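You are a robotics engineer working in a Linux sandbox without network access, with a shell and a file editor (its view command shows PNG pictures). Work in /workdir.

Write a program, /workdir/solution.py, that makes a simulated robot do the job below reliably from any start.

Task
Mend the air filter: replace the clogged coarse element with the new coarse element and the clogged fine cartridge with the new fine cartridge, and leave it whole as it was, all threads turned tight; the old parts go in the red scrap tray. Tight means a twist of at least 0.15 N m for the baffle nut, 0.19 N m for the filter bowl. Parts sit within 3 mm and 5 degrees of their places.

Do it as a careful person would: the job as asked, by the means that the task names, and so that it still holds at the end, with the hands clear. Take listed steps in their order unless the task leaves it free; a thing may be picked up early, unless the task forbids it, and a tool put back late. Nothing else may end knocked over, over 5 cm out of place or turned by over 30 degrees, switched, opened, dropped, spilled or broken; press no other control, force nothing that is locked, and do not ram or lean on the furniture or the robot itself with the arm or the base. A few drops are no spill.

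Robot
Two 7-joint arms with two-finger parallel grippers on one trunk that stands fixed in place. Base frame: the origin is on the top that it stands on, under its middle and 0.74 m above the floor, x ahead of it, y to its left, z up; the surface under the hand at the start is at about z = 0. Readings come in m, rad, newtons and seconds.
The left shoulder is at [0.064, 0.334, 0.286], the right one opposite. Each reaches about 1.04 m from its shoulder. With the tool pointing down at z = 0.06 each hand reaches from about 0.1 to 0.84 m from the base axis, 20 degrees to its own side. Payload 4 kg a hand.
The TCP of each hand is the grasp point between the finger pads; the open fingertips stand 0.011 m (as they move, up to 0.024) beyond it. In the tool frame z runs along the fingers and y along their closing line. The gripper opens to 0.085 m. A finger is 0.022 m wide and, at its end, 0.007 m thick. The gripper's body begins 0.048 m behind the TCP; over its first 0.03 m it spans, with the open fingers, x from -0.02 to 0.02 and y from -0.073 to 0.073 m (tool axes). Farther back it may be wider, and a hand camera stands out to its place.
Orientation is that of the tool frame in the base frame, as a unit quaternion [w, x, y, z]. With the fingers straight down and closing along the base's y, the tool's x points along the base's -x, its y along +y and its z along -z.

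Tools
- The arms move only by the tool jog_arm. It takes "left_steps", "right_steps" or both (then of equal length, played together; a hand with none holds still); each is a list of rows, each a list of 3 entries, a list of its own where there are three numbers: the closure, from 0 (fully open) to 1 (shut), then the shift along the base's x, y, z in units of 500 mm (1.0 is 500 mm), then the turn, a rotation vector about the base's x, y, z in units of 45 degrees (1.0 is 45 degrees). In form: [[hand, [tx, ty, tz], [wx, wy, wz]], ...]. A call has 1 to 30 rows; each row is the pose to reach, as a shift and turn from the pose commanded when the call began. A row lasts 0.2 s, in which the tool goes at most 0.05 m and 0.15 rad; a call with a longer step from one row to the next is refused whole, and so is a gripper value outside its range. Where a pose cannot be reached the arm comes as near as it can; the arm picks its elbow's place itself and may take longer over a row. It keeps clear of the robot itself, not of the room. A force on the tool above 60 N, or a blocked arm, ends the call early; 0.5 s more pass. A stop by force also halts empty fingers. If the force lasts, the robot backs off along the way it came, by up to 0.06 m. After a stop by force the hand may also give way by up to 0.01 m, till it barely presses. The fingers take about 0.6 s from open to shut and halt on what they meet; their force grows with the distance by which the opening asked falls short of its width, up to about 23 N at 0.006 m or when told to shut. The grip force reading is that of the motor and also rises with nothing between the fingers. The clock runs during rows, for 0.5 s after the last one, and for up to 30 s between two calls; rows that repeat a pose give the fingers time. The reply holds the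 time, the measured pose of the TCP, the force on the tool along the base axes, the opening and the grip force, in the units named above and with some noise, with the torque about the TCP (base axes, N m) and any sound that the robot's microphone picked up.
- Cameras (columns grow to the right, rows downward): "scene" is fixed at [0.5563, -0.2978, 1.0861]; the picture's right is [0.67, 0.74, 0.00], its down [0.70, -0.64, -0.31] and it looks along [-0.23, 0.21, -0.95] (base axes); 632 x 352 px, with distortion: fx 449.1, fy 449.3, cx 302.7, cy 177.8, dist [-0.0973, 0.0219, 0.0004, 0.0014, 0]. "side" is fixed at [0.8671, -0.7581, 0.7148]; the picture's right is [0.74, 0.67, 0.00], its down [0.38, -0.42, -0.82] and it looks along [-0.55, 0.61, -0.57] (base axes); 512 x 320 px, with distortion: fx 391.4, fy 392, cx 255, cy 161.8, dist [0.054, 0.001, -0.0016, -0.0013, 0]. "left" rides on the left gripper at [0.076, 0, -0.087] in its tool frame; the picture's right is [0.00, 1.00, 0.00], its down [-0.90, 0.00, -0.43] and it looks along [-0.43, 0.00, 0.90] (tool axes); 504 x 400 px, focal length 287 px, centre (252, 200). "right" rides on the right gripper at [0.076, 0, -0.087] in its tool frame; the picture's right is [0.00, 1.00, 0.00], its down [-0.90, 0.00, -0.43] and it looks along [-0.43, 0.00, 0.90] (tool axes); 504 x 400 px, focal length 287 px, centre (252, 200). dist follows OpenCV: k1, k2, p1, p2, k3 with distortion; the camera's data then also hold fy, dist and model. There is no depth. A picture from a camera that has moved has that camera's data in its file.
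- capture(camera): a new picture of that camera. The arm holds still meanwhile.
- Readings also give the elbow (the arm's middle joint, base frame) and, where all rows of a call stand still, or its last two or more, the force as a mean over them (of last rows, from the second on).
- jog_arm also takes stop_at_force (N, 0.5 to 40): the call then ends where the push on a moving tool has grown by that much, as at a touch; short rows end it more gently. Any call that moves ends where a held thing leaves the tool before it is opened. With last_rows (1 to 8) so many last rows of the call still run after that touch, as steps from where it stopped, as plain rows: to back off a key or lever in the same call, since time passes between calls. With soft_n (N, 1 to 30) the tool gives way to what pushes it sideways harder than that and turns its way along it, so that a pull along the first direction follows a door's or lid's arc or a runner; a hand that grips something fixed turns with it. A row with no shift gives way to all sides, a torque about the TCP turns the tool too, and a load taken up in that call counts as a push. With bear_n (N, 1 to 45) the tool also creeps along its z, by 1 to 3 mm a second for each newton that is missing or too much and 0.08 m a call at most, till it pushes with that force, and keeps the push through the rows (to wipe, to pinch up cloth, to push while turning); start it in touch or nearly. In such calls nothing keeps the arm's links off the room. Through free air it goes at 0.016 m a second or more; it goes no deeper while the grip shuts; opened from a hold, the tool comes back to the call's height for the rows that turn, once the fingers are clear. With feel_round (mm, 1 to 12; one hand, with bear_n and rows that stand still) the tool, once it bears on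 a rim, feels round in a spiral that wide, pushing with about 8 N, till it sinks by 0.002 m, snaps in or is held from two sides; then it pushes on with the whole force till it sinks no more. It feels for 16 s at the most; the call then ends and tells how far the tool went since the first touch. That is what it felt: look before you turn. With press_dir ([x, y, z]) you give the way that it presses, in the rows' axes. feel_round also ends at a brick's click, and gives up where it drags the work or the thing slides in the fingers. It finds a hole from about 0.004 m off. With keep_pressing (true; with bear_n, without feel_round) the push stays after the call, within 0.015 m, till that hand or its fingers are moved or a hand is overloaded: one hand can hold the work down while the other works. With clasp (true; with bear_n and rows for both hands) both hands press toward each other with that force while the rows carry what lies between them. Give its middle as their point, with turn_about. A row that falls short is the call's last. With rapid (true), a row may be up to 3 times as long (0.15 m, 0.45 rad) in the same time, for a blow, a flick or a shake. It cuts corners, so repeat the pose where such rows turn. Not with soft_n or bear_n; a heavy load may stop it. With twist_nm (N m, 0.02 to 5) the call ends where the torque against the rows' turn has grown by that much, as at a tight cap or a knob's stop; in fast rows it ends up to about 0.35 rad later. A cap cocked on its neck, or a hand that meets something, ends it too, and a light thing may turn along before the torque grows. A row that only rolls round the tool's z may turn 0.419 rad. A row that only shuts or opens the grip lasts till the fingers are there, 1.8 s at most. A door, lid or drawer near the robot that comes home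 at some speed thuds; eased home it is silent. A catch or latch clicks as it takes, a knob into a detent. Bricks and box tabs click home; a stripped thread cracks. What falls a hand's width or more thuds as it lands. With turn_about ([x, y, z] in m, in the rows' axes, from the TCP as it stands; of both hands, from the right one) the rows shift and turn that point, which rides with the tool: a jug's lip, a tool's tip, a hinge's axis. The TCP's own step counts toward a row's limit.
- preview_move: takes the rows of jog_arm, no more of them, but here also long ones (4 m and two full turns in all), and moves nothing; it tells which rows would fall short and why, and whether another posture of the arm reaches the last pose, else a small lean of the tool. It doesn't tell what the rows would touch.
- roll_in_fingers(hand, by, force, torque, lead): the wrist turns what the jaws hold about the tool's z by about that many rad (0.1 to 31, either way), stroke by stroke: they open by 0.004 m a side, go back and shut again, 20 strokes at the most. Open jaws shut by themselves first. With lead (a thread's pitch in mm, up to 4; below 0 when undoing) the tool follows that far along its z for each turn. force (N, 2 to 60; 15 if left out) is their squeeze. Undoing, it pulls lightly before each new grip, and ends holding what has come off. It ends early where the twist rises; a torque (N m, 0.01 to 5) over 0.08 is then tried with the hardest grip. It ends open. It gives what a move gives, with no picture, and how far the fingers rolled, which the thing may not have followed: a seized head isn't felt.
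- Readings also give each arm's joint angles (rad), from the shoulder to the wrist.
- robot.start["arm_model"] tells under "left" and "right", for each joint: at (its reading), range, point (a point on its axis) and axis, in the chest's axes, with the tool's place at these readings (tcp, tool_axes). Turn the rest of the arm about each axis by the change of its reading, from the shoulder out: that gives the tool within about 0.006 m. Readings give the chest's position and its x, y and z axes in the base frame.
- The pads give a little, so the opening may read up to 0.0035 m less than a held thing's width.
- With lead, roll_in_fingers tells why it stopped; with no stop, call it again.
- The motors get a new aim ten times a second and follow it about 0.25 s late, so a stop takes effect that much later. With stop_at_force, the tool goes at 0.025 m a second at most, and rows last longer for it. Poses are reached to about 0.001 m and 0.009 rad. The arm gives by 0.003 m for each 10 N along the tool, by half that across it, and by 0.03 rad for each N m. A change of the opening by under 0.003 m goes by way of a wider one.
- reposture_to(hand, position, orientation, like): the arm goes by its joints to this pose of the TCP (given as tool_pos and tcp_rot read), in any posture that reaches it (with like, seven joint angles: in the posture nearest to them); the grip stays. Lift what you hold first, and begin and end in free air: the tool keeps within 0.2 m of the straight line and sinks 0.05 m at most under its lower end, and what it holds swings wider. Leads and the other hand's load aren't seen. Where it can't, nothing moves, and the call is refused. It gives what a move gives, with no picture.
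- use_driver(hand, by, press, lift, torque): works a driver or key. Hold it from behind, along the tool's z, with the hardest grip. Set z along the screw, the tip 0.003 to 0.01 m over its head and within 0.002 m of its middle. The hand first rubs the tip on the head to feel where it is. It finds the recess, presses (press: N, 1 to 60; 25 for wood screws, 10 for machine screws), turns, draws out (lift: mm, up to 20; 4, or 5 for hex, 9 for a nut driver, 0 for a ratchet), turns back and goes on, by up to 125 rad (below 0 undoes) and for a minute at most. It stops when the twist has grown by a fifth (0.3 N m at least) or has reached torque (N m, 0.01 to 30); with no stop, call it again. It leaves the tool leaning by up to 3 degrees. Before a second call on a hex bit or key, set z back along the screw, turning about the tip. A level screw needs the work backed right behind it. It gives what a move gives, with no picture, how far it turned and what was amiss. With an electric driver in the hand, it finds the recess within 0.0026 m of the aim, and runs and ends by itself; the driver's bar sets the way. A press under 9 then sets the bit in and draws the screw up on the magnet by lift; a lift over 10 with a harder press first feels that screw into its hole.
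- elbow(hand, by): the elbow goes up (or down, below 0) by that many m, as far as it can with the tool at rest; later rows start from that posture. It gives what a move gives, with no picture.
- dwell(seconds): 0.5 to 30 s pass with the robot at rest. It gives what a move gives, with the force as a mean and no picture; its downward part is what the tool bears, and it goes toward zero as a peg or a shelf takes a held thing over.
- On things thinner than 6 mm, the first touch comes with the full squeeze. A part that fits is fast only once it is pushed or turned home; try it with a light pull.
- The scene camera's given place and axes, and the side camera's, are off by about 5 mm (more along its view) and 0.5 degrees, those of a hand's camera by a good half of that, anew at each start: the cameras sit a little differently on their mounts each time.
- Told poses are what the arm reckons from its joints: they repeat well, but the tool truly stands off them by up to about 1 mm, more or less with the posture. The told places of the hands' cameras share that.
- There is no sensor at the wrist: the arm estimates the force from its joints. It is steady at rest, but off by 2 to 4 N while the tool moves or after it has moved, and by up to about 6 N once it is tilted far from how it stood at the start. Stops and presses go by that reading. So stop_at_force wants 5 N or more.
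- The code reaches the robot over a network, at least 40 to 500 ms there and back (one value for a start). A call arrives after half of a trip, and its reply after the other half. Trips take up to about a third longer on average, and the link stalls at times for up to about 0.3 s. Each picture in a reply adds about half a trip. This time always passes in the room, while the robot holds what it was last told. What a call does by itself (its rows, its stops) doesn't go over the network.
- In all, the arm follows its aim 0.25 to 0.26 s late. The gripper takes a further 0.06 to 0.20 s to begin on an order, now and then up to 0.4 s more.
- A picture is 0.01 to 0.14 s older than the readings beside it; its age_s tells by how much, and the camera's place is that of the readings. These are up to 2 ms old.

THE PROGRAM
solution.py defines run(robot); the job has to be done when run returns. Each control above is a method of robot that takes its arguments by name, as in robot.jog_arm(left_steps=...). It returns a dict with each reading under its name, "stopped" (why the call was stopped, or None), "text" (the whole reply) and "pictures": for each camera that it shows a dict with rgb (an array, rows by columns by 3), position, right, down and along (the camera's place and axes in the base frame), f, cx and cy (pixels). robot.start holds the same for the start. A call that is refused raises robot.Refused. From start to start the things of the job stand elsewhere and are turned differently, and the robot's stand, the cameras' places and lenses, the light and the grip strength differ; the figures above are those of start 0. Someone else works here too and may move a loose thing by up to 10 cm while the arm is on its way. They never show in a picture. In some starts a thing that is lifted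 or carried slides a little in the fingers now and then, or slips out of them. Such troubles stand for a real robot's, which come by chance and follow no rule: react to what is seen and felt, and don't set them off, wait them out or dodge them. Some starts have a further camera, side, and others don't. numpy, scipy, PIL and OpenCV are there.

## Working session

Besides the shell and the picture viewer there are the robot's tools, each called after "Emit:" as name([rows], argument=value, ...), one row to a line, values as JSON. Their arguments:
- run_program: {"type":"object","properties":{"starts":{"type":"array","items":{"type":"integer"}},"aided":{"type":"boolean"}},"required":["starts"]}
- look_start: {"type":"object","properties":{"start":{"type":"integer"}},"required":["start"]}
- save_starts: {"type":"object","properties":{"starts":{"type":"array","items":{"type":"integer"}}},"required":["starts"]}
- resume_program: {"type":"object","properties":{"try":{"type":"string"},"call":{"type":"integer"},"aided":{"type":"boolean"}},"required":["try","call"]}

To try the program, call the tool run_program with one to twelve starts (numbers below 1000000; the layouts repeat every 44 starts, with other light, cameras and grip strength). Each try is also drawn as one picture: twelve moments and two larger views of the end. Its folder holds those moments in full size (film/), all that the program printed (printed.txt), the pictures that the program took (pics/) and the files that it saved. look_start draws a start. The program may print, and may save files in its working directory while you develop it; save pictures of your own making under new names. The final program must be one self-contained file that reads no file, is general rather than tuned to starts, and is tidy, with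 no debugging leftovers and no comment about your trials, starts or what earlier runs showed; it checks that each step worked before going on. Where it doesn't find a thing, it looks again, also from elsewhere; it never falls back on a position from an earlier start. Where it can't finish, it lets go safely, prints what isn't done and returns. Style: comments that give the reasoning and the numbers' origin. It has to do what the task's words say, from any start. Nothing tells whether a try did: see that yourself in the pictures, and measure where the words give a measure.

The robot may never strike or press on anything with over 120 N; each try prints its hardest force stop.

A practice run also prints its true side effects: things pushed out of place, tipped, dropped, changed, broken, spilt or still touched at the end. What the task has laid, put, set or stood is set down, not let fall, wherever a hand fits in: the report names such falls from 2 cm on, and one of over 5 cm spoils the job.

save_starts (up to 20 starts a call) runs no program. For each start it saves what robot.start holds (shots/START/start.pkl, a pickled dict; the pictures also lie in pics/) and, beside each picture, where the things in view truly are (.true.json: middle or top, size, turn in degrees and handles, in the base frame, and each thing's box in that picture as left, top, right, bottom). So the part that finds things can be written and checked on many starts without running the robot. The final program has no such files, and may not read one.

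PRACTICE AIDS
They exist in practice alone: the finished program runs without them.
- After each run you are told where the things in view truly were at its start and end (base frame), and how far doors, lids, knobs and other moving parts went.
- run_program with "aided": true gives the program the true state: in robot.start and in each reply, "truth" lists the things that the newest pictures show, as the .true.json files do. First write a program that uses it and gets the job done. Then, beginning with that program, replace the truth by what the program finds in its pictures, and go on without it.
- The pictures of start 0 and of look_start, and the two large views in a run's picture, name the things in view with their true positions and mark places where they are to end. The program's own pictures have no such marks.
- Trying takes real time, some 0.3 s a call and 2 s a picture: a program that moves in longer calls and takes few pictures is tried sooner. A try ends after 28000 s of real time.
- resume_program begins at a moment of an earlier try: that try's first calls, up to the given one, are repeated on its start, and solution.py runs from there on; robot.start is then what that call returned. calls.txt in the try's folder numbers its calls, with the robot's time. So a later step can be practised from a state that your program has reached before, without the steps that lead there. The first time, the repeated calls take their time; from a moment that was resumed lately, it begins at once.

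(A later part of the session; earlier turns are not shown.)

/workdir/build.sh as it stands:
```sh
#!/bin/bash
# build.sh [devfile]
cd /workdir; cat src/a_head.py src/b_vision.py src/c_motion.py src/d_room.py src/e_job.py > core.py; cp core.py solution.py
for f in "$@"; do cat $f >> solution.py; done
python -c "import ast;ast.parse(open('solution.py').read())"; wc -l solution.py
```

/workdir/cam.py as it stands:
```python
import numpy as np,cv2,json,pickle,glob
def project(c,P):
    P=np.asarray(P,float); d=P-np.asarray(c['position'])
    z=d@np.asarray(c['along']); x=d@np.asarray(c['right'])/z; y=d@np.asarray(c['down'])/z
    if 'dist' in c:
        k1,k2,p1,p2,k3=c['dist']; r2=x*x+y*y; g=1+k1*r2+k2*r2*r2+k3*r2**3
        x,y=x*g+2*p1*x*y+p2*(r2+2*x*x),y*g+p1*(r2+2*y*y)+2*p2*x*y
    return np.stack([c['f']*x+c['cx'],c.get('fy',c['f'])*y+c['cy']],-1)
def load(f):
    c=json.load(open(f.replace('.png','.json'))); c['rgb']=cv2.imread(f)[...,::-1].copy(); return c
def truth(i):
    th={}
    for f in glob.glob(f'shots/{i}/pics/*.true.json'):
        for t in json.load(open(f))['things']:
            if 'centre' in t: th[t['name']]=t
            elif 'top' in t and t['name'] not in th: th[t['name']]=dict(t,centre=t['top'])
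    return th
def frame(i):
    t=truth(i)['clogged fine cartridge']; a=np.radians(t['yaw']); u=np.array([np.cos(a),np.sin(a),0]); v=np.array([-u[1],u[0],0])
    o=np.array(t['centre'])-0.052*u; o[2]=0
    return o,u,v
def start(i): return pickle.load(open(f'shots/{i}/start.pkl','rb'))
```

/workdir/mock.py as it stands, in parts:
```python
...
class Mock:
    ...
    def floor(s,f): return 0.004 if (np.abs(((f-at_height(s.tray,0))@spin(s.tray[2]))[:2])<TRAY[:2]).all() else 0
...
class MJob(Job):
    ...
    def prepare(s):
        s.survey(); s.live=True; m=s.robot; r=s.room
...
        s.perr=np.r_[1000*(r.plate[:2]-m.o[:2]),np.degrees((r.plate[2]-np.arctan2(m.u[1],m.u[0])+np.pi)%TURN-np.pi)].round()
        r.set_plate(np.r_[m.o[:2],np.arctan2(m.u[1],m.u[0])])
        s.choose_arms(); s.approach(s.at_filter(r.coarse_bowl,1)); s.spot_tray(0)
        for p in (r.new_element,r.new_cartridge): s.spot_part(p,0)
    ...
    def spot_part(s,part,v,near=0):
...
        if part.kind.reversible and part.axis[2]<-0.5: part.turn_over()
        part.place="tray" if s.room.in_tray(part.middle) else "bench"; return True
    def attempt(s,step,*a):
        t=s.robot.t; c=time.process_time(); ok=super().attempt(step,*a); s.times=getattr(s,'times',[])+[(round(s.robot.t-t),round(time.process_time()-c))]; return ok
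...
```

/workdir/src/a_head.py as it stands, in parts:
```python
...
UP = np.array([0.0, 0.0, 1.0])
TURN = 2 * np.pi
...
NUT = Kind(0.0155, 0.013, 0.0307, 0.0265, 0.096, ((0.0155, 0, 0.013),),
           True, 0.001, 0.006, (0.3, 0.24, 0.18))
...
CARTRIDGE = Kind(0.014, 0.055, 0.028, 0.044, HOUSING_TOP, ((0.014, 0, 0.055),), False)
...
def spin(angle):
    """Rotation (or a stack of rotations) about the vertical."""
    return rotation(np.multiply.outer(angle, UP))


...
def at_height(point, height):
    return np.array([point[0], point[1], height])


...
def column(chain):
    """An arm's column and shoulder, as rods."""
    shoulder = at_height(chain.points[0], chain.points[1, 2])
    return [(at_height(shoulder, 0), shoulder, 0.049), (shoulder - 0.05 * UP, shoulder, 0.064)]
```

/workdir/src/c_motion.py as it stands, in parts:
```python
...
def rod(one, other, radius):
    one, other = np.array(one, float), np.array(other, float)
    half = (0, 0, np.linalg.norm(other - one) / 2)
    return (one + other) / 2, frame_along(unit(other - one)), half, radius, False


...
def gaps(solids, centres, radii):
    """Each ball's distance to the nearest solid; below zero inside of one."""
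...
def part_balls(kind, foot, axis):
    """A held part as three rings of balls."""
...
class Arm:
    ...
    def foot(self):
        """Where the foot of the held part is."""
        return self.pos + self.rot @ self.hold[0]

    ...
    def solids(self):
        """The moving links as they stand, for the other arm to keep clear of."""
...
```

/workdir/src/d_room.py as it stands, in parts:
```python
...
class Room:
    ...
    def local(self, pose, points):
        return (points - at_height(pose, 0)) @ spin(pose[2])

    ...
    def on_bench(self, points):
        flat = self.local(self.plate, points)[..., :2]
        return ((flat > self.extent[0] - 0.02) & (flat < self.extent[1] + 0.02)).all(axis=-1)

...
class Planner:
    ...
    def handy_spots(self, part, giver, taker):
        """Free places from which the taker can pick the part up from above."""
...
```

```bash
cd /workdir && cat mock.py && cat dev_log.py && cat dev_collect.py
```

```text
import sys,time,traceback,os
os.environ['OMP_NUM_THREADS']='1';os.environ['OPENBLAS_NUM_THREADS']='1'
import numpy as np, cam, core
from core import *
class Refused(Exception): pass
class Mock:
    Refused=Refused
    def __init__(s,i):
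        s.start=cam.start(i); s.i=i; s.T=cam.truth(i); s.o,s.u,s.v=cam.frame(i)
        s.ch={h:Chain(s.start,h) for h in('left','right')}
        s.q={h:np.array(s.start[h+'_joint angles']) for h in s.ch}
        s.aim={h:[x[0] for x in s.ch[h].forward(s.q[h])[:2]] for h in s.ch}
        s.op={h:0.085 for h in s.ch}; s.held={h:None for h in s.ch}; s.t=0; s.n=0; s.log=[]; s.maxq3=0; s.repost=0; s.falls=[]; s.grips=0
        C,F=s.o-0.052*s.u,s.o+0.052*s.u
        def P(kind,xy,st,on): return dict(kind=kind,foot=at_height(xy,kind.seat if on else 0),st=st,on=on,rise=0.,axis=UP.copy())
        s.P={"coarse filter's bowl":P(BOWL,C,C,1),"fine filter's bowl":P(BOWL,F,F,1),'baffle nut':P(NUT,C,C,1),'clogged element':P(ELEMENT,C,C,1),'clogged cartridge':P(CARTRIDGE,F,F,1),
             'new element':P(ELEMENT,s.T['new coarse element']['centre'],C,0),'new cartridge':P(CARTRIDGE,s.T['new fine cartridge']['centre'],F,0)}
        s.tray=np.r_[s.T['red scrap tray']['centre'][:2],np.arctan2(s.u[1],s.u[0])] if 'red scrap tray' in s.T else np.r_[(s.o+0.26*s.u)[:2],np.arctan2(s.u[1],s.u[0])]
    def reply(s,stopped=None):
        r=dict(stopped=stopped,text='',t=s.t); s.n+=1
        for h in s.ch:
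            p,R=(x[0] for x in s.ch[h].forward(s.q[h])[:2])
            r[h+'_tool_pos']=p.tolist(); r[h+'_tcp_rot']=np.roll(Rotation.from_matrix(R).as_quat(),1).tolist(); r[h+'_joint angles']=s.q[h].tolist(); r[h+'_opening']=s.op[h]
        return r
    def ik(s,h,pos,rot):
        q=s.q[h].copy(); ch=s.ch[h]
        for _ in range(30):
            t,R,pts,ax=(x[0] for x in ch.forward(q))
            e=np.r_[pos-t,rotation_vector(rot@R.T)]
            if np.abs(e).max()<2e-5: break
            J=np.hstack([np.cross(ax,t-pts),ax]).T
            d=J.T@np.linalg.solve(J@J.T+1e-5*np.eye(6),e); q+=d/max(1,np.abs(d).max()/0.1)
            q=np.clip(q,ch.low,ch.high)
        s.q[h]=q; s.maxq3=max(s.maxq3,abs(q[2]))
    def pose(s,h): return [x[0] for x in s.ch[h].forward(s.q[h])[:2]]
    def grip(s,h,c):
        want=0.085*(1-c); p,R=s.pose(h)
        if s.held[h]:
            if want>s.op[h]:
                P=s.held[h][0]; s.held[h]=None; k=P['kind']; a=P['axis']; mid=P['foot']+a*k.height/2
                if mid[2]<0.06:
                    st=abs(a[2])>0.7; a=np.sign(1 if k.reversible else a[2])*UP if st else unit(at_height(a,0)); z=s.floor(mid)+(k.height/2 if st else k.radius)
                    s.falls.append(mid[2]-z); P['axis']=a; P['foot']=at_height(mid,z)-a*k.height/2
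            else: return
        for n,P in s.P.items():
            k=P['kind']; tip=p+0.017*R[:,2]; d=tip-P['foot']; al=d@P['axis']; w=k.height if abs(P['axis']@R[:,1])>0.7 else k.width
            if np.linalg.norm(d-al*P['axis'])<0.014 and 0<al<k.height+0.004 and want<w<s.op[h]+0.001:
                s.held[h]=(P,(P['foot']-p)@R,P['axis']@R); s.op[h]=w; s.grips+=1; return
        s.op[h]=want
    def floor(s,f): return 0.004 if (np.abs(((f-at_height(s.tray,0))@spin(s.tray[2]))[:2])<TRAY[:2]).all() else 0
    def support(s,P):
        f=P['foot']; k=P['kind']; a=P['axis']
        if np.linalg.norm((f-P['st'])[:2])<0.01: return k.seat+k.travel+max(0,-a[2])*k.height
        return s.floor(f)+max(0,-a[2])*k.height+k.radius*np.sqrt(max(0,1-a[2]**2))
    def jog_arm(s,left_steps=None,right_steps=None,stop_at_force=None,twist_nm=None,bear_n=None,feel_round=None):
        h='left' if left_steps else 'right'; rows=left_steps or right_steps
        if not 1<=len(rows)<=30: raise Refused('rows %d'%len(rows))
        p0,R0=s.aim[h]; lp,lR=p0,R0; tg=[]
        for c,t,w in rows:
            p,R=p0+0.5*np.array(t),rotation(np.array(w)*np.pi/4)@R0; rv=rotation_vector(R@lR.T)
            roll=np.linalg.norm(np.cross(rv,R[:,2]))<0.01
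            if np.linalg.norm(p-lp)>0.05 or np.linalg.norm(rv)>(0.419 if roll else 0.15) or not 0<=c<=1: raise Refused('step too long %.3f %.3f'%(np.linalg.norm(p-lp),np.linalg.norm(rv)))
            tg.append((c,p,R)); lp,lR=p,R
        s.t+=0.8
        for c,p,R in tg:
            cp,cR=s.pose(h); s.t+=max(0.2,np.linalg.norm(p-cp)/0.025 if stop_at_force else 0); stop=None; o=s.op[h]
            H=s.held[h]
            if H:
                P=H[0]; k=P['kind']; turn=rotation_vector(R@cR.T)[2]; foot=p+R@H[1]
                if k.pitch and np.linalg.norm((foot-P['st'])[:2])<0.01 and not P['on'] and P['foot'][2]<k.seat+k.travel+0.0005 and turn<-0.01: P['on']=1; P['rise']=k.travel
                if k.pitch and P['on']:
                    P['rise']+=turn*k.pitch/TURN
                    if P['rise']<0:
                        P['rise']=0
                        if twist_nm: stop='the torque grew by the amount asked'
                    if P['rise']>k.travel: P['on']=0
                    p=at_height(p,k.seat+P['rise']-(R@H[1])[2])
                else:
                    P['foot']=foot; P['axis']=R@H[2]; z=s.support(P)
                    if foot[2]<z:
                        p=p+(z-foot[2])*UP
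                        if stop_at_force: stop='the force on the tool changed by as much as was asked'
                P['foot']=p+R@H[1]
            s.ik(h,p,R); s.grip(h,c); s.t+=abs(s.op[h]-o)*12
            s.log.append((h,s.q['left'].copy(),s.q['right'].copy()))
            if stop: s.aim[h]=s.pose(h); return s.reply(stop)
        s.aim[h]=[p,R] if np.linalg.norm(s.pose(h)[0]-tg[-1][1])<0.0001 else list(tg[-1][1:])
        return s.reply()
    def reposture_to(s,hand,position,orientation,like):
        s.q[hand]=np.array(like); s.aim[hand]=s.pose(hand); s.t+=5; s.repost+=1
        if s.held[hand]: p,R=s.aim[hand]; s.held[hand][0]['foot']=p+R@s.held[hand][1]; s.held[hand][0]['axis']=R@s.held[hand][2]
        return s.reply()
    def roll_in_fingers(s,hand,by,force,torque):
        s.grip(hand,1); P=s.held[hand][0]; P['rise']-=by*P['kind'].pitch/TURN; s.t+=16; s.grip(hand,0.3); t=P['rise']<=0; P['rise']=max(P['rise'],0); s.aim[hand]=s.pose(hand)
        return s.reply('the twist at the wrist rose to the torque asked for' if t else None)
    def dwell(s,seconds): s.t+=seconds; return s.reply()
    def capture(s,camera): s.t+=0.5; return dict(pictures={camera:s.start['pictures'][camera]})
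Room.note_clutter=lambda *a: None
class MJob(Job):
    live=False
    def view(s,c,p):
        if not s.live: s.V=getattr(s,'V',{}); s.V[c]=super().view(c,p)
        return s.V[c]
    def prepare(s):
        s.survey(); s.live=True; m=s.robot; r=s.room
        s.seen=(r.tray is not None,r.new_element.place,r.new_cartridge.place,r.leaflet is not None,round(float(r.bin_score),2),r.extent.round(2).tolist())
        s.perr=np.r_[1000*(r.plate[:2]-m.o[:2]),np.degrees((r.plate[2]-np.arctan2(m.u[1],m.u[0])+np.pi)%TURN-np.pi)].round()
        r.set_plate(np.r_[m.o[:2],np.arctan2(m.u[1],m.u[0])])
        s.choose_arms(); s.approach(s.at_filter(r.coarse_bowl,1)); s.spot_tray(0)
        for p in (r.new_element,r.new_cartridge): s.spot_part(p,0)
    def spot_tray(s,v):
        if not s.live: return super().spot_tray(v)
        s.room.tray=s.robot.tray.copy(); return True
    def look_around(s,reach,skip=None): return s
    def shows(s,p): return True
    def look(s,c): s.robot.t+=0.5; return s.V['scene']
    def check_tray(s,v): pass
    def spot_part(s,part,v,near=0):
        if not s.live: return super().spot_part(part,v,near)
        part.foot=s.robot.P[part.name]['foot'].copy(); part.axis=s.robot.P[part.name]['axis'].copy(); part.sure=True
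        if part.kind.reversible and part.axis[2]<-0.5: part.turn_over()
        part.place="tray" if s.room.in_tray(part.middle) else "bench"; return True
    def attempt(s,step,*a):
        t=s.robot.t; c=time.process_time(); ok=super().attempt(step,*a); s.times=getattr(s,'times',[])+[(round(s.robot.t-t),round(time.process_time()-c))]; return ok
if __name__=='__main__':
    for i in eval(sys.argv[1]):
        m=Mock(i); j=MJob(m); c=time.process_time()
        try: j.run()
        except Exception: traceback.print_exc()
        print('==',i,'t %.0f calls %d cpu %.0f q3 %.2f rep %d'%(m.t,m.n,time.process_time()-c,m.maxq3,m.repost),[x.arm and x.arm.side for x in (j.room.coarse,j.room.fine)],getattr(j,'perr',0),getattr(j,'seen',0),getattr(j,'times',0) if len(sys.argv)>2 else '',flush=True)


# ---- DEV
import time as _time, traceback as _tb, sys as _sys
class Spy:
    def __init__(s, robot):
        s._r = robot; s.start = robot.start; s.Refused = robot.Refused; s.f = open('log.txt', 'w'); s.n = 0; s.t = robot.start['t']; s.truth = {}; s.cpu=_time.process_time()
        s.keep(robot.start)
    def keep(s, r):
        for t in r.get('truth', []) or []:
            if 'centre' in t: s.truth[t['name']] = t
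    def log(s, *a): print(*a, file=s.f, flush=True)
    def __getattr__(s, name):
        def f(**k):
            s.n += 1; cpu=_time.process_time()-s.cpu
            who = []; fr = _sys._getframe(1)
            while fr and len(who) < 9:
                if fr.f_code.co_name not in ('call', 'send', 'follow', 'attempt', 'run', '<module>', '<genexpr>'): who.append(fr.f_code.co_name)
                if fr.f_code.co_name=='attempt': break
                fr = fr.f_back
            try: r = getattr(s._r, name)(**k)
            except Exception as e: s.log(s.n, 'REFUSED', name, e); raise
            s.keep(r); s.t = r.get('t', s.t)
            h = k.get('hand') or ('left' if 'left_steps' in k else 'right' if 'right_steps' in k else None)
            out = '%3d %6.1f %s' % (s.n, s.t, '<'.join(who[:4]))
            if cpu>1.5: out+=' cpu%.0f'%cpu
            if h:
                R = Rotation.from_quat(np.roll(r[h + '_tcp_rot'], -1)).as_matrix(); q = r[h + '_joint angles']
                out += ' %s%s p(%.4f %.4f %.4f) y%.2f tl%.3f o%.4f F(%.0f %.0f %.0f) T%.2f q3 %.2f q7 %.2f' % (h[0], '' if name == 'jog_arm' else ':' + name[:4], *r[h + '_tool_pos'], np.arctan2(-R[1, 0], -R[0, 0]), np.arccos(min(1, -R[2, 2])), r[h + '_opening'], *r[h + '_contact_force'], r[h + '_wrist_torque'][2], q[2], q[6])
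                if name=='jog_arm': out+=' n%d'%len(k[h+'_steps'])
            else: out += ' %s %s' % (name, k)
            if r.get('stopped'): out += ' STOP ' + r['stopped'][:70]
            for w in ('short', 'sound', 'felt', 'sank'):
                if w in r.get('text', ''):
                    i = r['text'].find(w); out += ' TXT ' + r['text'][max(0, i - 50):i + 90].replace('\n', ' '); break
            s.log(out); s.cpu=_time.process_time(); return r
        return f
NAMES = {'new element': 'new coarse element', 'new cartridge': 'new fine cartridge', 'clogged element': 'clogged coarse element', 'clogged cartridge': 'clogged fine cartridge', 'baffle nut': 'baffle nut'}
class LJob(Job):
    def spot_part(s, part, views, near=0.0):
        ok = super().spot_part(part, views, near); t = s.robot.truth.get(NAMES.get(part.name))
        s.robot.log('   SPOT', part.name, ok, ok and part.middle.round(4), ok and part.axis.round(2), 'err', ok and t and (1000 * (part.middle - t['centre'])).round(1))
        return ok
    def map_room(s, views):
        super().map_room(views); r = s.room
        s.robot.log('   ROOM plate', r.plate.round(4), 'coarse', r.coarse.centre.round(4), 'tray', r.tray, 'leaf', r.leaflet, 'bin', r.bin, r.bin_score, r.extent.round(2).tolist())
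    def attempt(s, step, *a):
        s.robot.log('STEP', step.__name__, [p.name for p in a]); return super().attempt(step, *a)
    def recover(s):
        s.robot.log('RECOVER'); return super().recover()
_init = Setback.__init__
def run(robot):
    spy = Spy(robot)
    def init(self, *a): _init(self, *a); spy.log('SETBACK', *a)
    Setback.__init__ = init
    LJob(spy).run(); print('t', round(spy.t), 'calls', spy.n)


# ---- DEV collect
import json as _json
class CJob(LJob):
    def look(s, camera):
        r = s.robot.capture(camera=camera); p = r['pictures'][camera]; s.k = getattr(s, 'k', 0) + 1
        meta = {k: (np.asarray(v).tolist() if not isinstance(v, str) else v) for k, v in p.items() if k != 'rgb'}
        s.data.append(dict(k=s.k, camera=camera, meta=meta, truth=r.get('truth'), held=[a.part and a.part.name for a in s.arms],
            readings={k: np.asarray(v).tolist() for k, v in s.arms[0].readings.items() if k.split('_')[0] in ('left', 'right')}))
        s.last = r.get('truth') or []
        return s.view(camera, p)
    def toss(s, arm):
        part = arm.part; rng = s.rng
        reach = s.planner.aside(arm, part, arm.hold, arm); s.travel(reach)
        pos = at_height(reach.pos, 0.14); arm.glide(pos)
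        d = spin(rng.uniform(0, TURN))[:, 0] * 0.02; rot = arm.aim[1]; lean = rng.uniform(-0.12, 0.12)
        big = rng.choice([-1, 1]) * rng.uniform(0.3, 0.8); tilted = rot @ rotation([0, big, 0])
        q = arm.chain.inverse(pos, tilted, arm.joints)
        if np.isfinite(q).all() and arm.clearance(q, arm.on_hand(), s.planner.solids(arm) + s.planner.other(arm).solids())[0][0] > 0.02:
            arm.glide(pos, tilted)
        back, rot = rot, arm.aim[1]; lean *= 0.3
        arm.part = None
        rows = [(1.0 if k < 1 else 0.3, pos + k * d * 0.5, rot @ rotation([0, lean * min(k, 3), 0])) for k in range(4)]
        arm.send(rows); s.robot.dwell(seconds=3); arm.glide(at_height(pos, 0.2), back)
        part.place = 'lost'; part.foot = at_height(pos, 0)
        for c in [arm.side] + s.fixed: s.look(c); s.sync()
    def sync(s):
        for t in s.last:
            if 'centre' not in t: continue
            c = np.array(t['centre'])
            if t['name'] == 'filter bowl':
                if c[2] > 0.1: continue
                loose = [p for p in (s.room.coarse_bowl, s.room.fine_bowl) if p.place in ('lost', 'bench')]
                ps = sorted(loose, key=lambda p: np.linalg.norm((p.foot - c)[:2]))[:1]
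            else: ps = [p for p in s.room.parts if NAMES.get(p.name) == t['name'] and p.place in ('lost', 'bench')]
            for p in ps: p.axis = UP; p.foot = at_height(c, 0); p.place = 'bench'
    def shoot(s, part, z, spread, lean):
        rng = s.rng
        for arm in sorted(s.arms, key=lambda a: np.linalg.norm(a.pos - part.foot)):
            rot = hand_rotation(rng.uniform(0, TURN, 40), rng.uniform(-lean, lean, 40))
            pos = at_height(part.foot, z) + rng.uniform(-spread, spread, (40, 3)) * [1, 1, 0]
            post, cost = s.planner.rate(arm, pos, rot, 0.0, arm.on_hand(), ())
            ok = np.flatnonzero(cost < 1.5)
            if len(ok):
                k = ok[0]
                try: s.travel(Reach(arm, pos[k], rot[k], 0.0, arm.opening, post[k], 0))
                except Setback: continue
                s.look(arm.side); s.sync(); return
    def run(s):
        s.data = []; s.rng = np.random.default_rng(int(abs(s.arms[0].pos[0]) * 1e6)); r = s.room
        try:
            s.attempt(s.prepare); s.attempt(s.remove, r.coarse_bowl)
            for p in (r.nut, r.old_element, r.fine_bowl, r.old_cartridge, r.new_element, r.new_cartridge):
                for _ in range(2):
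                    try:
                        if p.place == 'filter': s.toss(s.take_off(p))
                        elif p.name.startswith('new') and p.place == 'bench': s.toss(s.fetch(p, s.planner.any_first, r.coarse.arm))
                        break
                    except Setback:
                        try: s.recover()
                        except Setback: pass
            for p in r.parts:
                if p.place == 'bench':
                    s.shoot(p, 0.14, 0.01, 0.1); s.shoot(p, 0.16, 0.06, 0.6)
            for p in r.parts[::2]:
                if p.place == 'bench':
                    s.shoot(p, 0.3, 0.1, 0.0)
                    for c in s.fixed: s.look(c)
        finally:
            _json.dump(s.data, open('data.json', 'w'))
Planner.any_first = lambda s, part, taker: (s.any_grasps(part, taker)[0][0], True)
def run(robot):
    spy = Spy(robot)
    def init(self, *a): _init(self, *a); spy.log('SETBACK', *a)
    Setback.__init__ = init
    CJob(spy).run(); print('t', round(spy.t), 'calls', spy.n)
```

```bash
cd /workdir && ./build.sh dev_log.py && cat sh.sh ctx.sh && cat > fuzz.py <<'EOF'
import sys,time,traceback,os,io,contextlib
from mock import *
def trial(i,seed,verbose=False):
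    rng=np.random.default_rng([i,seed]); m=Mock(i); j=MJob(m); r=j.room
    j.prepare()
    for P in (r.coarse,r.fine): P.felt=True
    # state: take bowl(s) off quickly, without moving
    name=rng.choice(['new element','new cartridge','clogged element','clogged cartridge','baffle nut',"coarse filter's bowl"],p=[.22,.22,.14,.14,.14,.14])
    part=[p for p in r.parts if p.name==name][0]; k=part.kind
    off=[r.coarse_bowl]+([r.fine_bowl] if 'cartridge' in name else [])+([r.nut] if 'element' in name else [])
    for p in off:
        if p is part: continue
        pts,c=j.planner.handy_spots(p,p.station.arm,p.station.arm); p.place='bench'; p.foot=pts[0].copy(); m.P[p.name].update(foot=pts[0].copy(),on=0)
    if name=='new element': r.old_element.place='tray'; r.old_element.foot=at_height(r.tray,0.004); m.P['clogged element'].update(foot=r.old_element.foot.copy(),on=0)
    if name=='new cartridge': r.old_cartridge.place='tray'; r.old_cartridge.foot=at_height(r.tray,0.004); m.P['clogged cartridge'].update(foot=r.old_cartridge.foot.copy(),on=0)
    part.place='lost'
    sol=[(a,b,c,0.0 if d<0.02 else d,e) for a,b,c,d,e in j.planner.solids(j.arms[0])+[rod(*it) for it in column(j.arms[0].chain)]]
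    mode=rng.choice(['lying','stand','flip'],p=[.8,.1,.1]) if k is not NUT else rng.choice(['lying','stand'],p=[.25,.75])
    touch=rng.random()<0.35
    def pose(xy,h):
        a=spin(h)[:,0] if mode=='lying' else UP*(-1 if mode=='flip' and k is CARTRIDGE else 1)
        z=r.floor(at_height(xy,0))+(k.radius if mode=='lying' else k.height/2)
        return at_height(xy,z)-a*k.height/2,a
    def gap(xy,h):
        f,a=pose(xy,h); b=part_balls(k,f,a); g=gaps(sol,b[:,:3],b[:,3]).min()
        return g
    while True:
        xy=m.o[:2]+rng.normal(size=2)*0.16; h=rng.uniform(0,TURN)
        if not r.on_bench(at_height(xy,0)) or r.floor(at_height(xy,0))>0.0045 or gap(xy,h)<0.002: continue
        if touch:
            d=spin(h+np.pi/2)[:2,0]; n=0
            while gap(xy+0.002*d,h)>0 and n<100: xy=xy+0.002*d; n+=1
            if n==100 or not r.on_bench(at_height(xy,0)) or r.floor(at_height(xy,0))>0.0045: continue
        break
    f,a=pose(xy,h); m.P[name].update(foot=f,axis=a,on=0); j.spot_part(part,0); part.fallen=True
    loc=r.local(r.plate,part.middle)[:2].round(2); t0=m.t; c0=time.process_time(); out=io.StringIO()
    with contextlib.redirect_stdout(out):
        try: ok=j.attempt(j.scrap if 'clogged' in name else j.fit,part)
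        except Exception: ok=False; traceback.print_exc(file=out)
    P=m.P[name]; good=ok and ('clogged' in name or P['axis'][2]>0.99 or (k.reversible and P['axis'][2]<-0.99))
    lines=out.getvalue().strip().split('\n') if out.getvalue() else []
    print('OK ' if good else 'BAD',i,seed,name,mode,'touch' if touch else '',part.place,'xy',xy.round(3),'h %.2f'%h,'uv',loc,'t %.0f cpu %.0f'%(m.t-t0,time.process_time()-c0),'fall %.3f'%max(m.falls+[0]),'nset',len(lines),(lines[0][:80]+' | '+lines[-1][:80]) if lines else '',flush=True)
    if verbose: print(out.getvalue())
    return j,m
if __name__=='__main__':
    for i,s in eval(sys.argv[1]): trial(i,s,len(sys.argv)>2)
EOF
timeout 500 python fuzz.py '[(i,0) for i in range(12)]'
```

```text
2097 solution.py
#!/bin/bash
# sh.sh dir from to : short log
awk -v a=$2 -v b=$3 '{ if ($1 ~ /^[0-9]+$/) n=$1; if (n>=a && n<=b) print }' $1/log.txt | sed -e 's/stopped in row \([0-9]*\) ([a-z]* hand): /r\1 /; s/the force on the tool changed.*/TOUCH/; s/<fit / /; s/<remove / /; s/drive<go<travel/go/' | cut -c1-${4:-200}
#!/bin/bash
# ctx.sh dir before after
grep -n -B${2:-3} -A${3:-2} SETBACK $1/log.txt | sed -e 's/^[0-9]*[-:]//; s/stopped in row \([0-9]*\) ([a-z]* hand): /r\1 /; s/the force on the tool changed.*/TOUCH/; s/drive<go<travel/go/; s/ T-\?[0-9.]* q3/ q3/; s/ TXT.*//' | cut -c1-${4:-175}
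BAD 0 0 clogged cartridge lying touch lost xy [ 0.393 -0.175] h 5.74 uv [ 0.02 -0.08] t 34 cpu 11 fall 0.000 nset 8 Setback: no hand can get at the clogged cartridge | Setback: no hand can get at the clogged cartridge
OK  1 0 clogged element flip touch tray xy [-0.012  0.068] h 2.66 uv [-0.14 -0.21] t 44 cpu 2 fall 0.000 nset 0 
OK  2 0 new cartridge lying  filter xy [0.111 0.186] h 0.94 uv [-0.16 -0.09] t 56 cpu 2 fall 0.000 nset 0 
OK  3 0 new element lying  filter xy [ 0.109 -0.142] h 2.72 uv [ 0.07 -0.09] t 142 cpu 9 fall 0.000 nset 0 
OK  4 0 coarse filter's bowl lying  filter xy [ 0.56  -0.227] h 5.84 uv [0.31 0.36] t 167 cpu 4 fall 0.000 nset 0 
OK  5 0 baffle nut stand  filter xy [0.437 0.082] h 2.41 uv [0.07 0.18] t 157 cpu 6 fall 0.000 nset 0 
OK  6 0 clogged element lying  tray xy [0.128 0.242] h 2.07 uv [-0.16 -0.02] t 78 cpu 7 fall 0.000 nset 0 
OK  7 0 clogged cartridge stand  tray xy [ 0.228 -0.173] h 5.49 uv [-0.14 -0.07] t 25 cpu 2 fall 0.000 nset 0 
BAD 8 0 new cartridge flip touch lost xy [0.261 0.053] h 3.71 uv [0.03 0.11] t 34 cpu 8 fall 0.000 nset 8 Setback: no hand can get at the new cartridge | Setback: no hand can get at the new cartridge
OK  9 0 coarse filter's bowl lying  filter xy [ 0.232 -0.425] h 0.41 uv [-0.14 -0.33] t 160 cpu 7 fall 0.000 nset 0 
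OK  10 0 coarse filter's bowl lying  filter xy [0.335 0.167] h 2.67 uv [-0.14  0.13] t 134 cpu 2 fall 0.000 nset 0 
```

```bash
cd /workdir && mkdir -p fz && cp core.py cam.py mock.py fuzz.py fz/ && ln -sfn ../shots fz/shots && cd fz && (nohup python fuzz.py '[(i,s) for s in range(1,5) for i in range(44)]' > ../fuzz1.txt 2>&1 &) ; sleep 1; echo started
```

```text
started
```

Emit:
run_program(starts=[1,16,33,39,19,6,1003,1008], aided=true)

```text
start 1: the program ran to its end; ended at 2115 s after 953 calls; force stops 0; side effects: none; picture: runs/025_start1/film.png
truly, at the start (base frame, m): new coarse element middle [0.09, 0.148, 0.017], turned -34.0 degrees; new fine cartridge middle [0.107, 0.258, 0.028], turned 112.0 degrees; baffle nut middle [0.2, -0.018, 0.102], turned -90.0 degrees; filter bowl middle [0.2, -0.018, 0.109], turned -90.0 degrees; filter bowl middle [0.2, -0.122, 0.109], turned -90.0 degrees; clogged coarse element middle [0.2, -0.018, 0.079], turned -90.0 degrees; clogged fine cartridge middle [0.2, -0.122, 0.09], turned -90.0 degrees; red scrap tray top [0.205, -0.33, 0.004], turned -90.0 degrees; filter leaflet middle [0.488, -0.097, 0.133], turned -87.0 degrees; red scrap tray middle [0.205, -0.33, 0.018], turned -90.0 degrees
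truly, at the end (base frame, m): new coarse element middle [0.2, -0.018, 0.079], turned -94.0 degrees; new fine cartridge middle [0.107, 0.258, 0.028], turned 112.0 degrees; baffle nut middle [0.2, -0.018, 0.102], turned -173.0 degrees; filter bowl middle [0.34, 0.22, 0.047], turned 11.0 degrees; filter bowl middle [0.04, -0.161, 0.047], turned -68.0 degrees; clogged coarse element middle [0.205, -0.312, 0.021], turned -102.0 degrees; clogged fine cartridge middle [0.205, -0.373, 0.032], turned -169.0 degrees; red scrap tray top [0.205, -0.33, 0.004], turned -90.0 degrees
Setback: the new cartridge is nowhere to be seen
Setback: the new cartridge is nowhere to be seen
Setback: the new cartridge is nowhere to be seen
Setback: the new cartridge is nowhere to be seen
Setback: the new cartridge is nowhere to be seen
Setback: the new cartridge is nowhere to be seen
Setback: the new cartridge could not be picked up
Setback: the new cartridge is nowhere to be seen
Not done: fit the new cartridge; tighten the fine filter's bowl; tighten the coarse filter's bowl.
t 2115 calls 953

start 16: the program ran to its end; ended at 971 s after 338 calls; force stops 0; side effects: none; picture: runs/025_start16/film.png
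truly, at the start (base frame, m): new coarse element middle [0.259, -0.229, 0.017], turned 135.0 degrees; new fine cartridge middle [0.262, -0.388, 0.028], turned -74.0 degrees; baffle nut middle [0.15, -0.232, 0.102], turned 90.0 degrees; filter bowl middle [0.15, -0.232, 0.109], turned 90.0 degrees; filter bowl middle [0.15, -0.128, 0.109], turned 90.0 degrees; clogged coarse element middle [0.15, -0.232, 0.079], turned 90.0 degrees; clogged fine cartridge middle [0.15, -0.128, 0.09], turned 90.0 degrees; red scrap tray top [0.145, 0.08, 0.004], turned 90.0 degrees
truly, at the end (base frame, m): new coarse element middle [0.15, -0.233, 0.079], turned 105.0 degrees; new fine cartridge middle [0.15, -0.128, 0.09], turned 123.0 degrees; baffle nut middle [0.15, -0.232, 0.102], turned 147.0 degrees; filter bowl middle [0.15, -0.232, 0.109], turned 103.0 degrees; filter bowl middle [0.15, -0.128, 0.109], turned -145.0 degrees; clogged coarse element middle [0.17, 0.059, 0.021], turned 91.0 degrees; clogged fine cartridge middle [0.144, 0.099, 0.032], turned 67.0 degrees; red scrap tray top [0.145, 0.08, 0.004], turned 90.0 degrees; filter leaflet middle [-0.13, -0.298, 0.133], turned 83.0 degrees; red scrap tray middle [0.145, 0.08, 0.018], turned 90.0 degrees
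Setback: the baffle nut slipped out of the fingers
Setback: the new cartridge slipped out of the fingers
Both inserts are replaced, all threads are tight, the old parts are in the tray.
t 971 calls 338

start 33: the program ran to its end; ended at 830 s after 276 calls; force stops 0; side effects: none; picture: runs/025_start33/film.png
truly, at the start (base frame, m): new coarse element middle [0.152, -0.295, 0.017], turned 141.0 degrees; new fine cartridge middle [0.251, -0.201, 0.028], turned 86.0 degrees; baffle nut middle [0.318, -0.1, 0.102], turned 0.0 degrees; filter bowl middle [0.318, -0.1, 0.109], turned 0.0 degrees; filter bowl middle [0.422, -0.1, 0.109], turned 0.0 degrees; clogged coarse element middle [0.318, -0.1, 0.079], turned 0.0 degrees; clogged fine cartridge middle [0.422, -0.1, 0.09], turned 0.0 degrees; red scrap tray top [0.63, -0.095, 0.004], turned 0.0 degrees; filter leaflet middle [0.333, 0.124, 0.133], turned -9.0 degrees
truly, at the end (base frame, m): new coarse element middle [0.319, -0.1, 0.079], turned 138.0 degrees; new fine cartridge middle [0.422, -0.101, 0.09], turned 30.0 degrees; baffle nut middle [0.318, -0.1, 0.102], turned 15.0 degrees; filter bowl middle [0.318, -0.1, 0.109], turned -35.0 degrees; filter bowl middle [0.422, -0.1, 0.109], turned 59.0 degrees; clogged coarse element middle [0.612, -0.095, 0.021], turned -11.0 degrees; clogged fine cartridge middle [0.67, -0.091, 0.032], turned -67.0 degrees; red scrap tray top [0.63, -0.095, 0.004], turned 0.0 degrees; filter leaflet middle [0.333, 0.124, 0.133], turned -9.0 degrees; red scrap tray middle [0.63, -0.095, 0.018], turned 0.0 degrees
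Both inserts are replaced, all threads are tight, the old parts are in the tray.
t 829 calls 276

start 39: the program ran to its end; ended at 775 s after 270 calls; force stops 0; side effects: none; picture: runs/025_start39/film.png
truly, at the start (base frame, m): new coarse element middle [0.35, 0.18, 0.017], turned -154.0 degrees; new fine cartridge middle [0.043, 0.245, 0.028], turned 68.0 degrees; baffle nut middle [0.2, 0.082, 0.102], turned -90.0 degrees; filter bowl middle [0.2, 0.082, 0.109], turned -90.0 degrees; filter bowl middle [0.2, -0.022, 0.109], turned -90.0 degrees; clogged coarse element middle [0.2, 0.082, 0.079], turned -90.0 degrees; clogged fine cartridge middle [0.2, -0.022, 0.09], turned -90.0 degrees; red scrap tray top [0.205, -0.23, 0.004], turned -90.0 degrees; filter leaflet middle [0.537, -0.04, 0.133], turned -104.0 degrees; red scrap tray middle [0.205, -0.23, 0.018], turned -90.0 degrees; parts bin middle [0.6, 0.49, 0.063], turned -87.0 degrees
truly, at the end (base frame, m): new coarse element middle [0.199, 0.082, 0.079], turned -133.0 degrees; new fine cartridge middle [0.201, -0.022, 0.09], turned 41.0 degrees; baffle nut middle [0.2, 0.082, 0.102], turned -134.0 degrees; filter bowl middle [0.2, 0.082, 0.109], turned 3.0 degrees; filter bowl middle [0.2, -0.022, 0.109], turned 25.0 degrees; clogged coarse element middle [0.199, -0.198, 0.021], turned -125.0 degrees; clogged fine cartridge middle [0.239, -0.229, 0.032], turned 168.0 degrees; red scrap tray top [0.205, -0.23, 0.004], turned -90.0 degrees; filter leaflet middle [0.537, -0.04, 0.133], turned -104.0 degrees; red scrap tray middle [0.205, -0.23, 0.018], turned -90.0 degrees
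Both inserts are replaced, all threads are tight, the old parts are in the tray.
t 775 calls 270

start 19: the program ran to its end; ended at 1442 s after 548 calls; force stops 0; side effects: none; picture: runs/025_start19/film.png
truly, at the start (base frame, m): new coarse element middle [0.102, -0.23, 0.017], turned 138.0 degrees; new fine cartridge middle [0.158, 0.182, 0.028], turned 166.0 degrees; baffle nut middle [0.2, -0.118, 0.102], turned -90.0 degrees; filter bowl middle [0.2, -0.118, 0.109], turned -90.0 degrees; filter bowl middle [0.2, -0.222, 0.109], turned -90.0 degrees; clogged coarse element middle [0.2, -0.118, 0.079], turned -90.0 degrees; clogged fine cartridge middle [0.2, -0.222, 0.09], turned -90.0 degrees; red scrap tray top [0.205, -0.43, 0.004], turned -90.0 degrees; filter leaflet middle [0.476, -0.159, 0.133], turned -103.0 degrees; red scrap tray middle [0.205, -0.43, 0.018], turned -90.0 degrees
truly, at the end (base frame, m): new coarse element middle [0.2, -0.119, 0.079], turned -26.0 degrees; new fine cartridge middle [0.201, -0.222, 0.09], turned -14.0 degrees; baffle nut middle [0.2, -0.118, 0.102], turned -115.0 degrees; filter bowl middle [0.2, -0.118, 0.109], turned 38.0 degrees; filter bowl middle [0.2, -0.222, 0.109], turned -21.0 degrees; clogged coarse element middle [0.204, -0.36, 0.021], turned -134.0 degrees; clogged fine cartridge middle [0.209, -0.442, 0.032], turned -103.0 degrees; red scrap tray top [0.205, -0.427, 0.004], turned -90.0 degrees; filter leaflet middle [0.476, -0.159, 0.133], turned -103.0 degrees; red scrap tray middle [0.205, -0.427, 0.018], turned -90.0 degrees
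Setback: the left arm has no free way to [ 0.17 -0.38  0.1 ]
Setback: the new cartridge slipped out of the fingers
Setback: the right arm has no free way to [0.38 0.08 0.14]
Setback: the fingers shut to 0.000 m, not on the new cartridge
Setback: the right arm has no free way to [0.32 0.07 0.14]
Setback: the right arm has no free way to [0.32 0.07 0.14]
Setback: the new cartridge could not be picked up
Both inserts are replaced, all threads are tight, the old parts are in the tray.
t 1442 calls 548

start 6: the program ran to its end; ended at 773 s after 263 calls; force stops 0; side effects: none; picture: runs/025_start6/film.png
truly, at the start (base frame, m): new coarse element middle [0.196, 0.358, 0.017], turned 126.0 degrees; new fine cartridge middle [0.166, 0.246, 0.028], turned 106.0 degrees; baffle nut middle [0.15, 0.132, 0.102], turned -90.0 degrees; filter bowl middle [0.15, 0.132, 0.109], turned -90.0 degrees; filter bowl middle [0.15, 0.028, 0.109], turned -90.0 degrees; clogged coarse element middle [0.15, 0.132, 0.079], turned -90.0 degrees; clogged fine cartridge middle [0.15, 0.028, 0.09], turned -90.0 degrees; red scrap tray top [0.155, -0.18, 0.004], turned -90.0 degrees; filter leaflet middle [0.456, 0.124, 0.133], turned -82.0 degrees; parts bin middle [0.55, 0.54, 0.063], turned -87.0 degrees
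truly, at the end (base frame, m): new coarse element middle [0.151, 0.133, 0.079], turned -164.0 degrees; new fine cartridge middle [0.149, 0.028, 0.09], turned 95.0 degrees; baffle nut middle [0.15, 0.132, 0.102], turned -162.0 degrees; filter bowl middle [0.15, 0.132, 0.109], turned 81.0 degrees; filter bowl middle [0.15, 0.028, 0.109], turned -44.0 degrees; clogged coarse element middle [0.157, -0.146, 0.021], turned -111.0 degrees; clogged fine cartridge middle [0.181, -0.162, 0.032], turned 146.0 degrees; red scrap tray top [0.155, -0.18, 0.004], turned -90.0 degrees; filter leaflet middle [0.456, 0.124, 0.133], turned -82.0 degrees; red scrap tray middle [0.155, -0.18, 0.018], turned -90.0 degrees
Both inserts are replaced, all threads are tight, the old parts are in the tray.
t 773 calls 263

start 1003: the program ran to its end; ended at 62 s after 45 calls; force stops 0; side effects: none; picture: runs/025_start1003/film.png
truly, at the start (base frame, m): new coarse element middle [0.104, -0.239, 0.017], turned 150.0 degrees; new fine cartridge middle [0.205, -0.066, 0.028], turned -69.0 degrees; baffle nut middle [0.318, -0.1, 0.102], turned 0.0 degrees; filter bowl middle [0.318, -0.1, 0.109], turned 0.0 degrees; filter bowl middle [0.422, -0.1, 0.109], turned 0.0 degrees; clogged coarse element middle [0.318, -0.1, 0.079], turned 0.0 degrees; clogged fine cartridge middle [0.422, -0.1, 0.09], turned 0.0 degrees; red scrap tray top [0.63, -0.095, 0.004], turned 0.0 degrees; filter leaflet middle [0.388, 0.12, 0.133], turned -3.0 degrees; red scrap tray middle [0.63, -0.095, 0.018], turned 0.0 degrees
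truly, at the end (base frame, m): new coarse element middle [0.104, -0.239, 0.017], turned 150.0 degrees; new fine cartridge middle [0.205, -0.066, 0.028], turned -69.0 degrees; baffle nut middle [0.318, -0.1, 0.102], turned 0.0 degrees; filter bowl middle [0.318, -0.1, 0.109], turned 0.0 degrees; filter bowl middle [0.422, -0.1, 0.109], turned 0.0 degrees; clogged coarse element middle [0.318, -0.1, 0.079], turned 0.0 degrees; clogged fine cartridge middle [0.422, -0.1, 0.09], turned 0.0 degrees; red scrap tray top [0.63, -0.095, 0.004], turned 0.0 degrees; filter leaflet middle [0.388, 0.12, 0.133], turned -3.0 degrees; red scrap tray middle [0.63, -0.095, 0.018], turned 0.0 degrees
Setback: the filter does not show from close by
Setback: the filter does not show from close by
Setback: the filter does not show from close by
Setback: the filter does not show from close by
Setback: the filter does not show from close by
Setback: the filter does not show from close by
Setback: the filter does not show from close by
Setback: the filter does not show from close by
Not done: find the filter, the tray and the new parts; take off the coarse filter's bowl; take off the baffle nut; put the clogged element in the tray; fit the new element; tighten the baffle nut; take off the fine filter's bowl; put the clogged cartridge in the tray; fit the new cartridge; tighten the fine filter's bowl; tighten the coarse filter's bowl.
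t 62 calls 45

start 1008: the program ran to its end; ended at 816 s after 258 calls; force stops 0; side effects: none; picture: runs/025_start1008/film.png
truly, at the start (base frame, m): new coarse element middle [0.2, 0.283, 0.017], turned -175.0 degrees; new fine cartridge middle [0.27, 0.276, 0.028], turned 64.0 degrees; baffle nut middle [0.2, 0.082, 0.102], turned -90.0 degrees; filter bowl middle [0.2, 0.082, 0.109], turned -90.0 degrees; filter bowl middle [0.2, -0.022, 0.109], turned -90.0 degrees; clogged coarse element middle [0.2, 0.082, 0.079], turned -90.0 degrees; clogged fine cartridge middle [0.2, -0.022, 0.09], turned -90.0 degrees; red scrap tray top [0.205, -0.23, 0.004], turned -90.0 degrees; filter leaflet middle [0.474, 0.154, 0.133], turned -77.0 degrees; parts bin middle [0.6, 0.49, 0.063], turned -87.0 degrees; red scrap tray middle [0.205, -0.23, 0.018], turned -90.0 degrees
truly, at the end (base frame, m): new coarse element middle [0.2, 0.083, 0.079], turned -178.0 degrees; new fine cartridge middle [0.2, -0.021, 0.09], turned 52.0 degrees; baffle nut middle [0.2, 0.082, 0.102], turned -128.0 degrees; filter bowl middle [0.2, 0.082, 0.109], turned -89.0 degrees; filter bowl middle [0.2, -0.022, 0.109], turned 46.0 degrees; clogged coarse element middle [0.207, -0.214, 0.021], turned -156.0 degrees; clogged fine cartridge middle [0.234, -0.213, 0.032], turned -168.0 degrees; red scrap tray top [0.205, -0.23, 0.004], turned -90.0 degrees; filter leaflet middle [0.474, 0.154, 0.133], turned -77.0 degrees; red scrap tray middle [0.205, -0.23, 0.018], turned -90.0 degrees
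Both inserts are replaced, all threads are tight, the old parts are in the tray.
t 816 calls 258
```

```bash
cd /workdir; grep -n "SPOT new cartridge\|STEP\|SETBACK" runs/025_start1/log.txt | cut -c1-170 | head -60; cat runs/025_start1003/log.txt | head -20 | cut -c1-200; ls runs/025_start1003/pics | head -30
```

```text
1:STEP prepare []
3:   SPOT new cartridge True [0.1052 0.2669 0.0275] [0. 0. 1.] err [-1.8  8.9 -0.5]
12:   SPOT new cartridge True [0.1108 0.2575 0.0275] [0. 0. 1.] err [ 3.8 -0.5 -0.5]
14:STEP remove ["coarse filter's bowl"]
38:STEP remove ['baffle nut']
67:STEP scrap ['clogged element']
84:STEP fit ['new element']
121:STEP fit ['baffle nut']
169:STEP remove ["fine filter's bowl"]
191:STEP scrap ['clogged cartridge']
207:STEP fit ['new cartridge']
213:   SPOT new cartridge True [0.1095 0.2547 0.0275] [0. 0. 1.] err [ 2.5 -3.3 -0.5]
216:   SPOT new cartridge True [0.102  0.2667 0.014 ] [ 0.47 -0.88 -0.  ] err [ -5.    8.7 -14. ]
221:   SPOT new cartridge True [0.0954 0.2495 0.014 ] [0.93 0.36 0.  ] err [-11.6  -8.5 -14. ]
224:   SPOT new cartridge True [0.1056 0.256  0.0275] [0. 0. 1.] err [-1.4 -2.  -0.5]
230:   SPOT new cartridge True [0.1079 0.2577 0.0275] [0. 0. 1.] err [ 0.9 -0.3 -0.5]
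235:   SPOT new cartridge True [0.1096 0.2547 0.0275] [0. 0. 1.] err [ 2.6 -3.3 -0.5]
240:   SPOT new cartridge True [0.1091 0.2547 0.0275] [0. 0. 1.] err [ 2.1 -3.3 -0.5]
245:   SPOT new cartridge True [0.1094 0.2545 0.0275] [0. 0. 1.] err [ 2.4 -3.5 -0.5]
250:   SPOT new cartridge True [0.1096 0.2545 0.0275] [0. 0. 1.] err [ 2.6 -3.5 -0.5]
255:   SPOT new cartridge True [0.1054 0.2685 0.014 ] [ 0.22 -0.98 -0.  ] err [ -1.6  10.5 -14. ]
260:   SPOT new cartridge True [0.0963 0.2488 0.014 ] [-0.88 -0.47 -0.  ] err [-10.7  -9.2 -14. ]
263:   SPOT new cartridge True [0.106  0.2558 0.0275] [0. 0. 1.] err [-1.  -2.2 -0.5]
269:   SPOT new cartridge True [0.1078 0.2583 0.0275] [0. 0. 1.] err [ 0.8  0.3 -0.5]
274:   SPOT new cartridge True [0.109  0.2551 0.0275] [0. 0. 1.] err [ 2.  -2.9 -0.5]
279:   SPOT new cartridge True [0.1093 0.2548 0.0275] [0. 0. 1.] err [ 2.3 -3.2 -0.5]
284:   SPOT new cartridge True [0.1093 0.2546 0.0275] [0. 0. 1.] err [ 2.3 -3.4 -0.5]
289:   SPOT new cartridge True [0.1093 0.2548 0.0275] [0. 0. 1.] err [ 2.3 -3.2 -0.5]
294:   SPOT new cartridge True [0.109  0.2546 0.0275] [0. 0. 1.] err [ 2.  -3.4 -0.5]
299:   SPOT new cartridge True [0.1093 0.2553 0.0275] [0. 0. 1.] err [ 2.3 -2.7 -0.5]
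304:   SPOT new cartridge False False False err False
306:   SPOT new cartridge False False False err False
308:   SPOT new cartridge False False False err False
310:   SPOT new cartridge False False False err False
313:   SPOT new cartridge False False False err False
316:   SPOT new cartridge True [0.1042 0.2526 0.0275] [0. 0. 1.] err [-2.8 -5.4 -0.5]
320:   SPOT new cartridge True [0.1075 0.2549 0.0275] [0. 0. 1.] err [ 0.5 -3.1 -0.5]
326:   SPOT new cartridge False False False err False
328:   SPOT new cartridge False False False err False
330:   SPOT new cartridge False False False err False
332:   SPOT new cartridge False False False err False
336:   SPOT new cartridge False False False err False
340:   SPOT new cartridge False False False err False
342:   SPOT new cartridge False False False err False
344:   SPOT new cartridge False False False err False
349:   SPOT new cartridge False False False err False
353:   SPOT new cartridge False False False err False
355:   SPOT new cartridge False False False err False
357:   SPOT new cartridge False False False err False
362:   SPOT new cartridge False False False err False
365:   SPOT new cartridge False False False err False
367:   SPOT new cartridge False False False err False
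369:   SPOT new cartridge False False False err False
377:   SPOT new cartridge False False False err False
381:   SPOT new cartridge False False False err False
383:   SPOT new cartridge False False False err False
385:   SPOT new cartridge False False False err False
391:   SPOT new cartridge False False False err False
396:   SPOT new cartridge False False False err False
398:   SPOT new cartridge False False False err False
STEP prepare []
   SPOT new element True [ 0.2878 -0.0951  0.079 ] [0. 0. 1.] err [183.8 143.9  62. ]
   SPOT new cartridge True [ 0.206  -0.0635  0.0275] [0. 0. 1.] err [ 1.   2.5 -0.5]
   ROOM plate [ 0.3685 -0.1012 -0.0125] coarse [ 0.3165 -0.1006  0.    ] tray [ 0.62823515 -0.09728236 -0.01      ] leaf [ 0.381209    0.02474083 -0.069375  ] bin [-0.09393125  0.31311771  3.15705973]
  1    4.2 open<approach<prepare cpu3 r p(0.3464 -0.3023 0.4047) y-0.00 tl0.000 o0.0673 F(-0 0 0) T0.04 q3 1.06 q7 2.31 n1
  2    9.1 drive<go<make_way<travel l p(0.4336 0.0993 0.4331) y2.07 tl0.004 o0.0853 F(-0 -1 -0) T-0.20 q3 0.31 q7 0.61 n21
  3   10.8 drive<go<make_way<travel l p(0.4239 0.1207 0.4405) y2.62 tl0.003 o0.0853 F(1 -2 -1) T-0.17 q3 0.40 q7 0.10 n6
  4   22.1 drive<go<travel<approach r:repo p(0.3162 -0.1009 0.1966) y2.55 tl0.003 o0.0673 F(-1 -0 1) T0.07 q3 0.04 q7 -1.30
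  5   22.9 glide<drive<go<travel r p(0.3163 -0.1008 0.1968) y2.55 tl0.003 o0.0673 F(-1 -0 1) T0.09 q3 0.04 q7 -1.30 n1
  6   22.9 capture<prepare capture {'camera': 'scene'}
  7   22.9 capture<prepare capture {'camera': 'side'}
  8   22.9 capture<prepare capture {'camera': 'right'}
SETBACK the filter does not show from close by
RECOVER
  9   24.5 probe<rise<recover<recover r p(0.3167 -0.1006 0.2106) y2.56 tl0.004 o0.0673 F(-1 -0 -2) T0.00 q3 0.04 q7 -1.30 n1
   SPOT new element True [ 0.2878 -0.0946  0.079 ] [0. 0. 1.] err [183.8 144.4  62. ]
   SPOT new cartridge True [ 0.2066 -0.0639  0.0275] [0. 0. 1.] err [ 1.6  2.1 -0.5]
   ROOM plate [ 0.3685 -0.1012 -0.0125] coarse [ 0.3165 -0.1006  0.    ] tray [ 0.62823515 -0.09690736 -0.01      ] leaf [ 0.38214415  0.02342834 -0.06625   ] bin [-0.09393125  0.31311771  3.15705973]
 10   28.1 drive<go<travel<approach cpu3 r p(0.3166 -0.1007 0.1970) y2.55 tl0.000 o0.0673 F(-1 -1 0) T0.09 q3 0.04 q7 -1.30 n1
 11   28.1 capture<prepare capture {'camera': 'scene'}
000_left.json
000_left.png
000_right.json
000_right.png
000_scene.json
000_scene.png
000_side.json
000_side.png
008_scene.json
008_scene.png
009_side.json
009_side.png
010_right.json
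010_right.png
014_scene.json
014_scene.png
015_side.json
015_side.png
016_right.json
016_right.png
019_scene.json
019_scene.png
020_side.json
020_side.png
021_right.json
021_right.png
025_scene.json
025_scene.png
026_side.json
026_side.png
```

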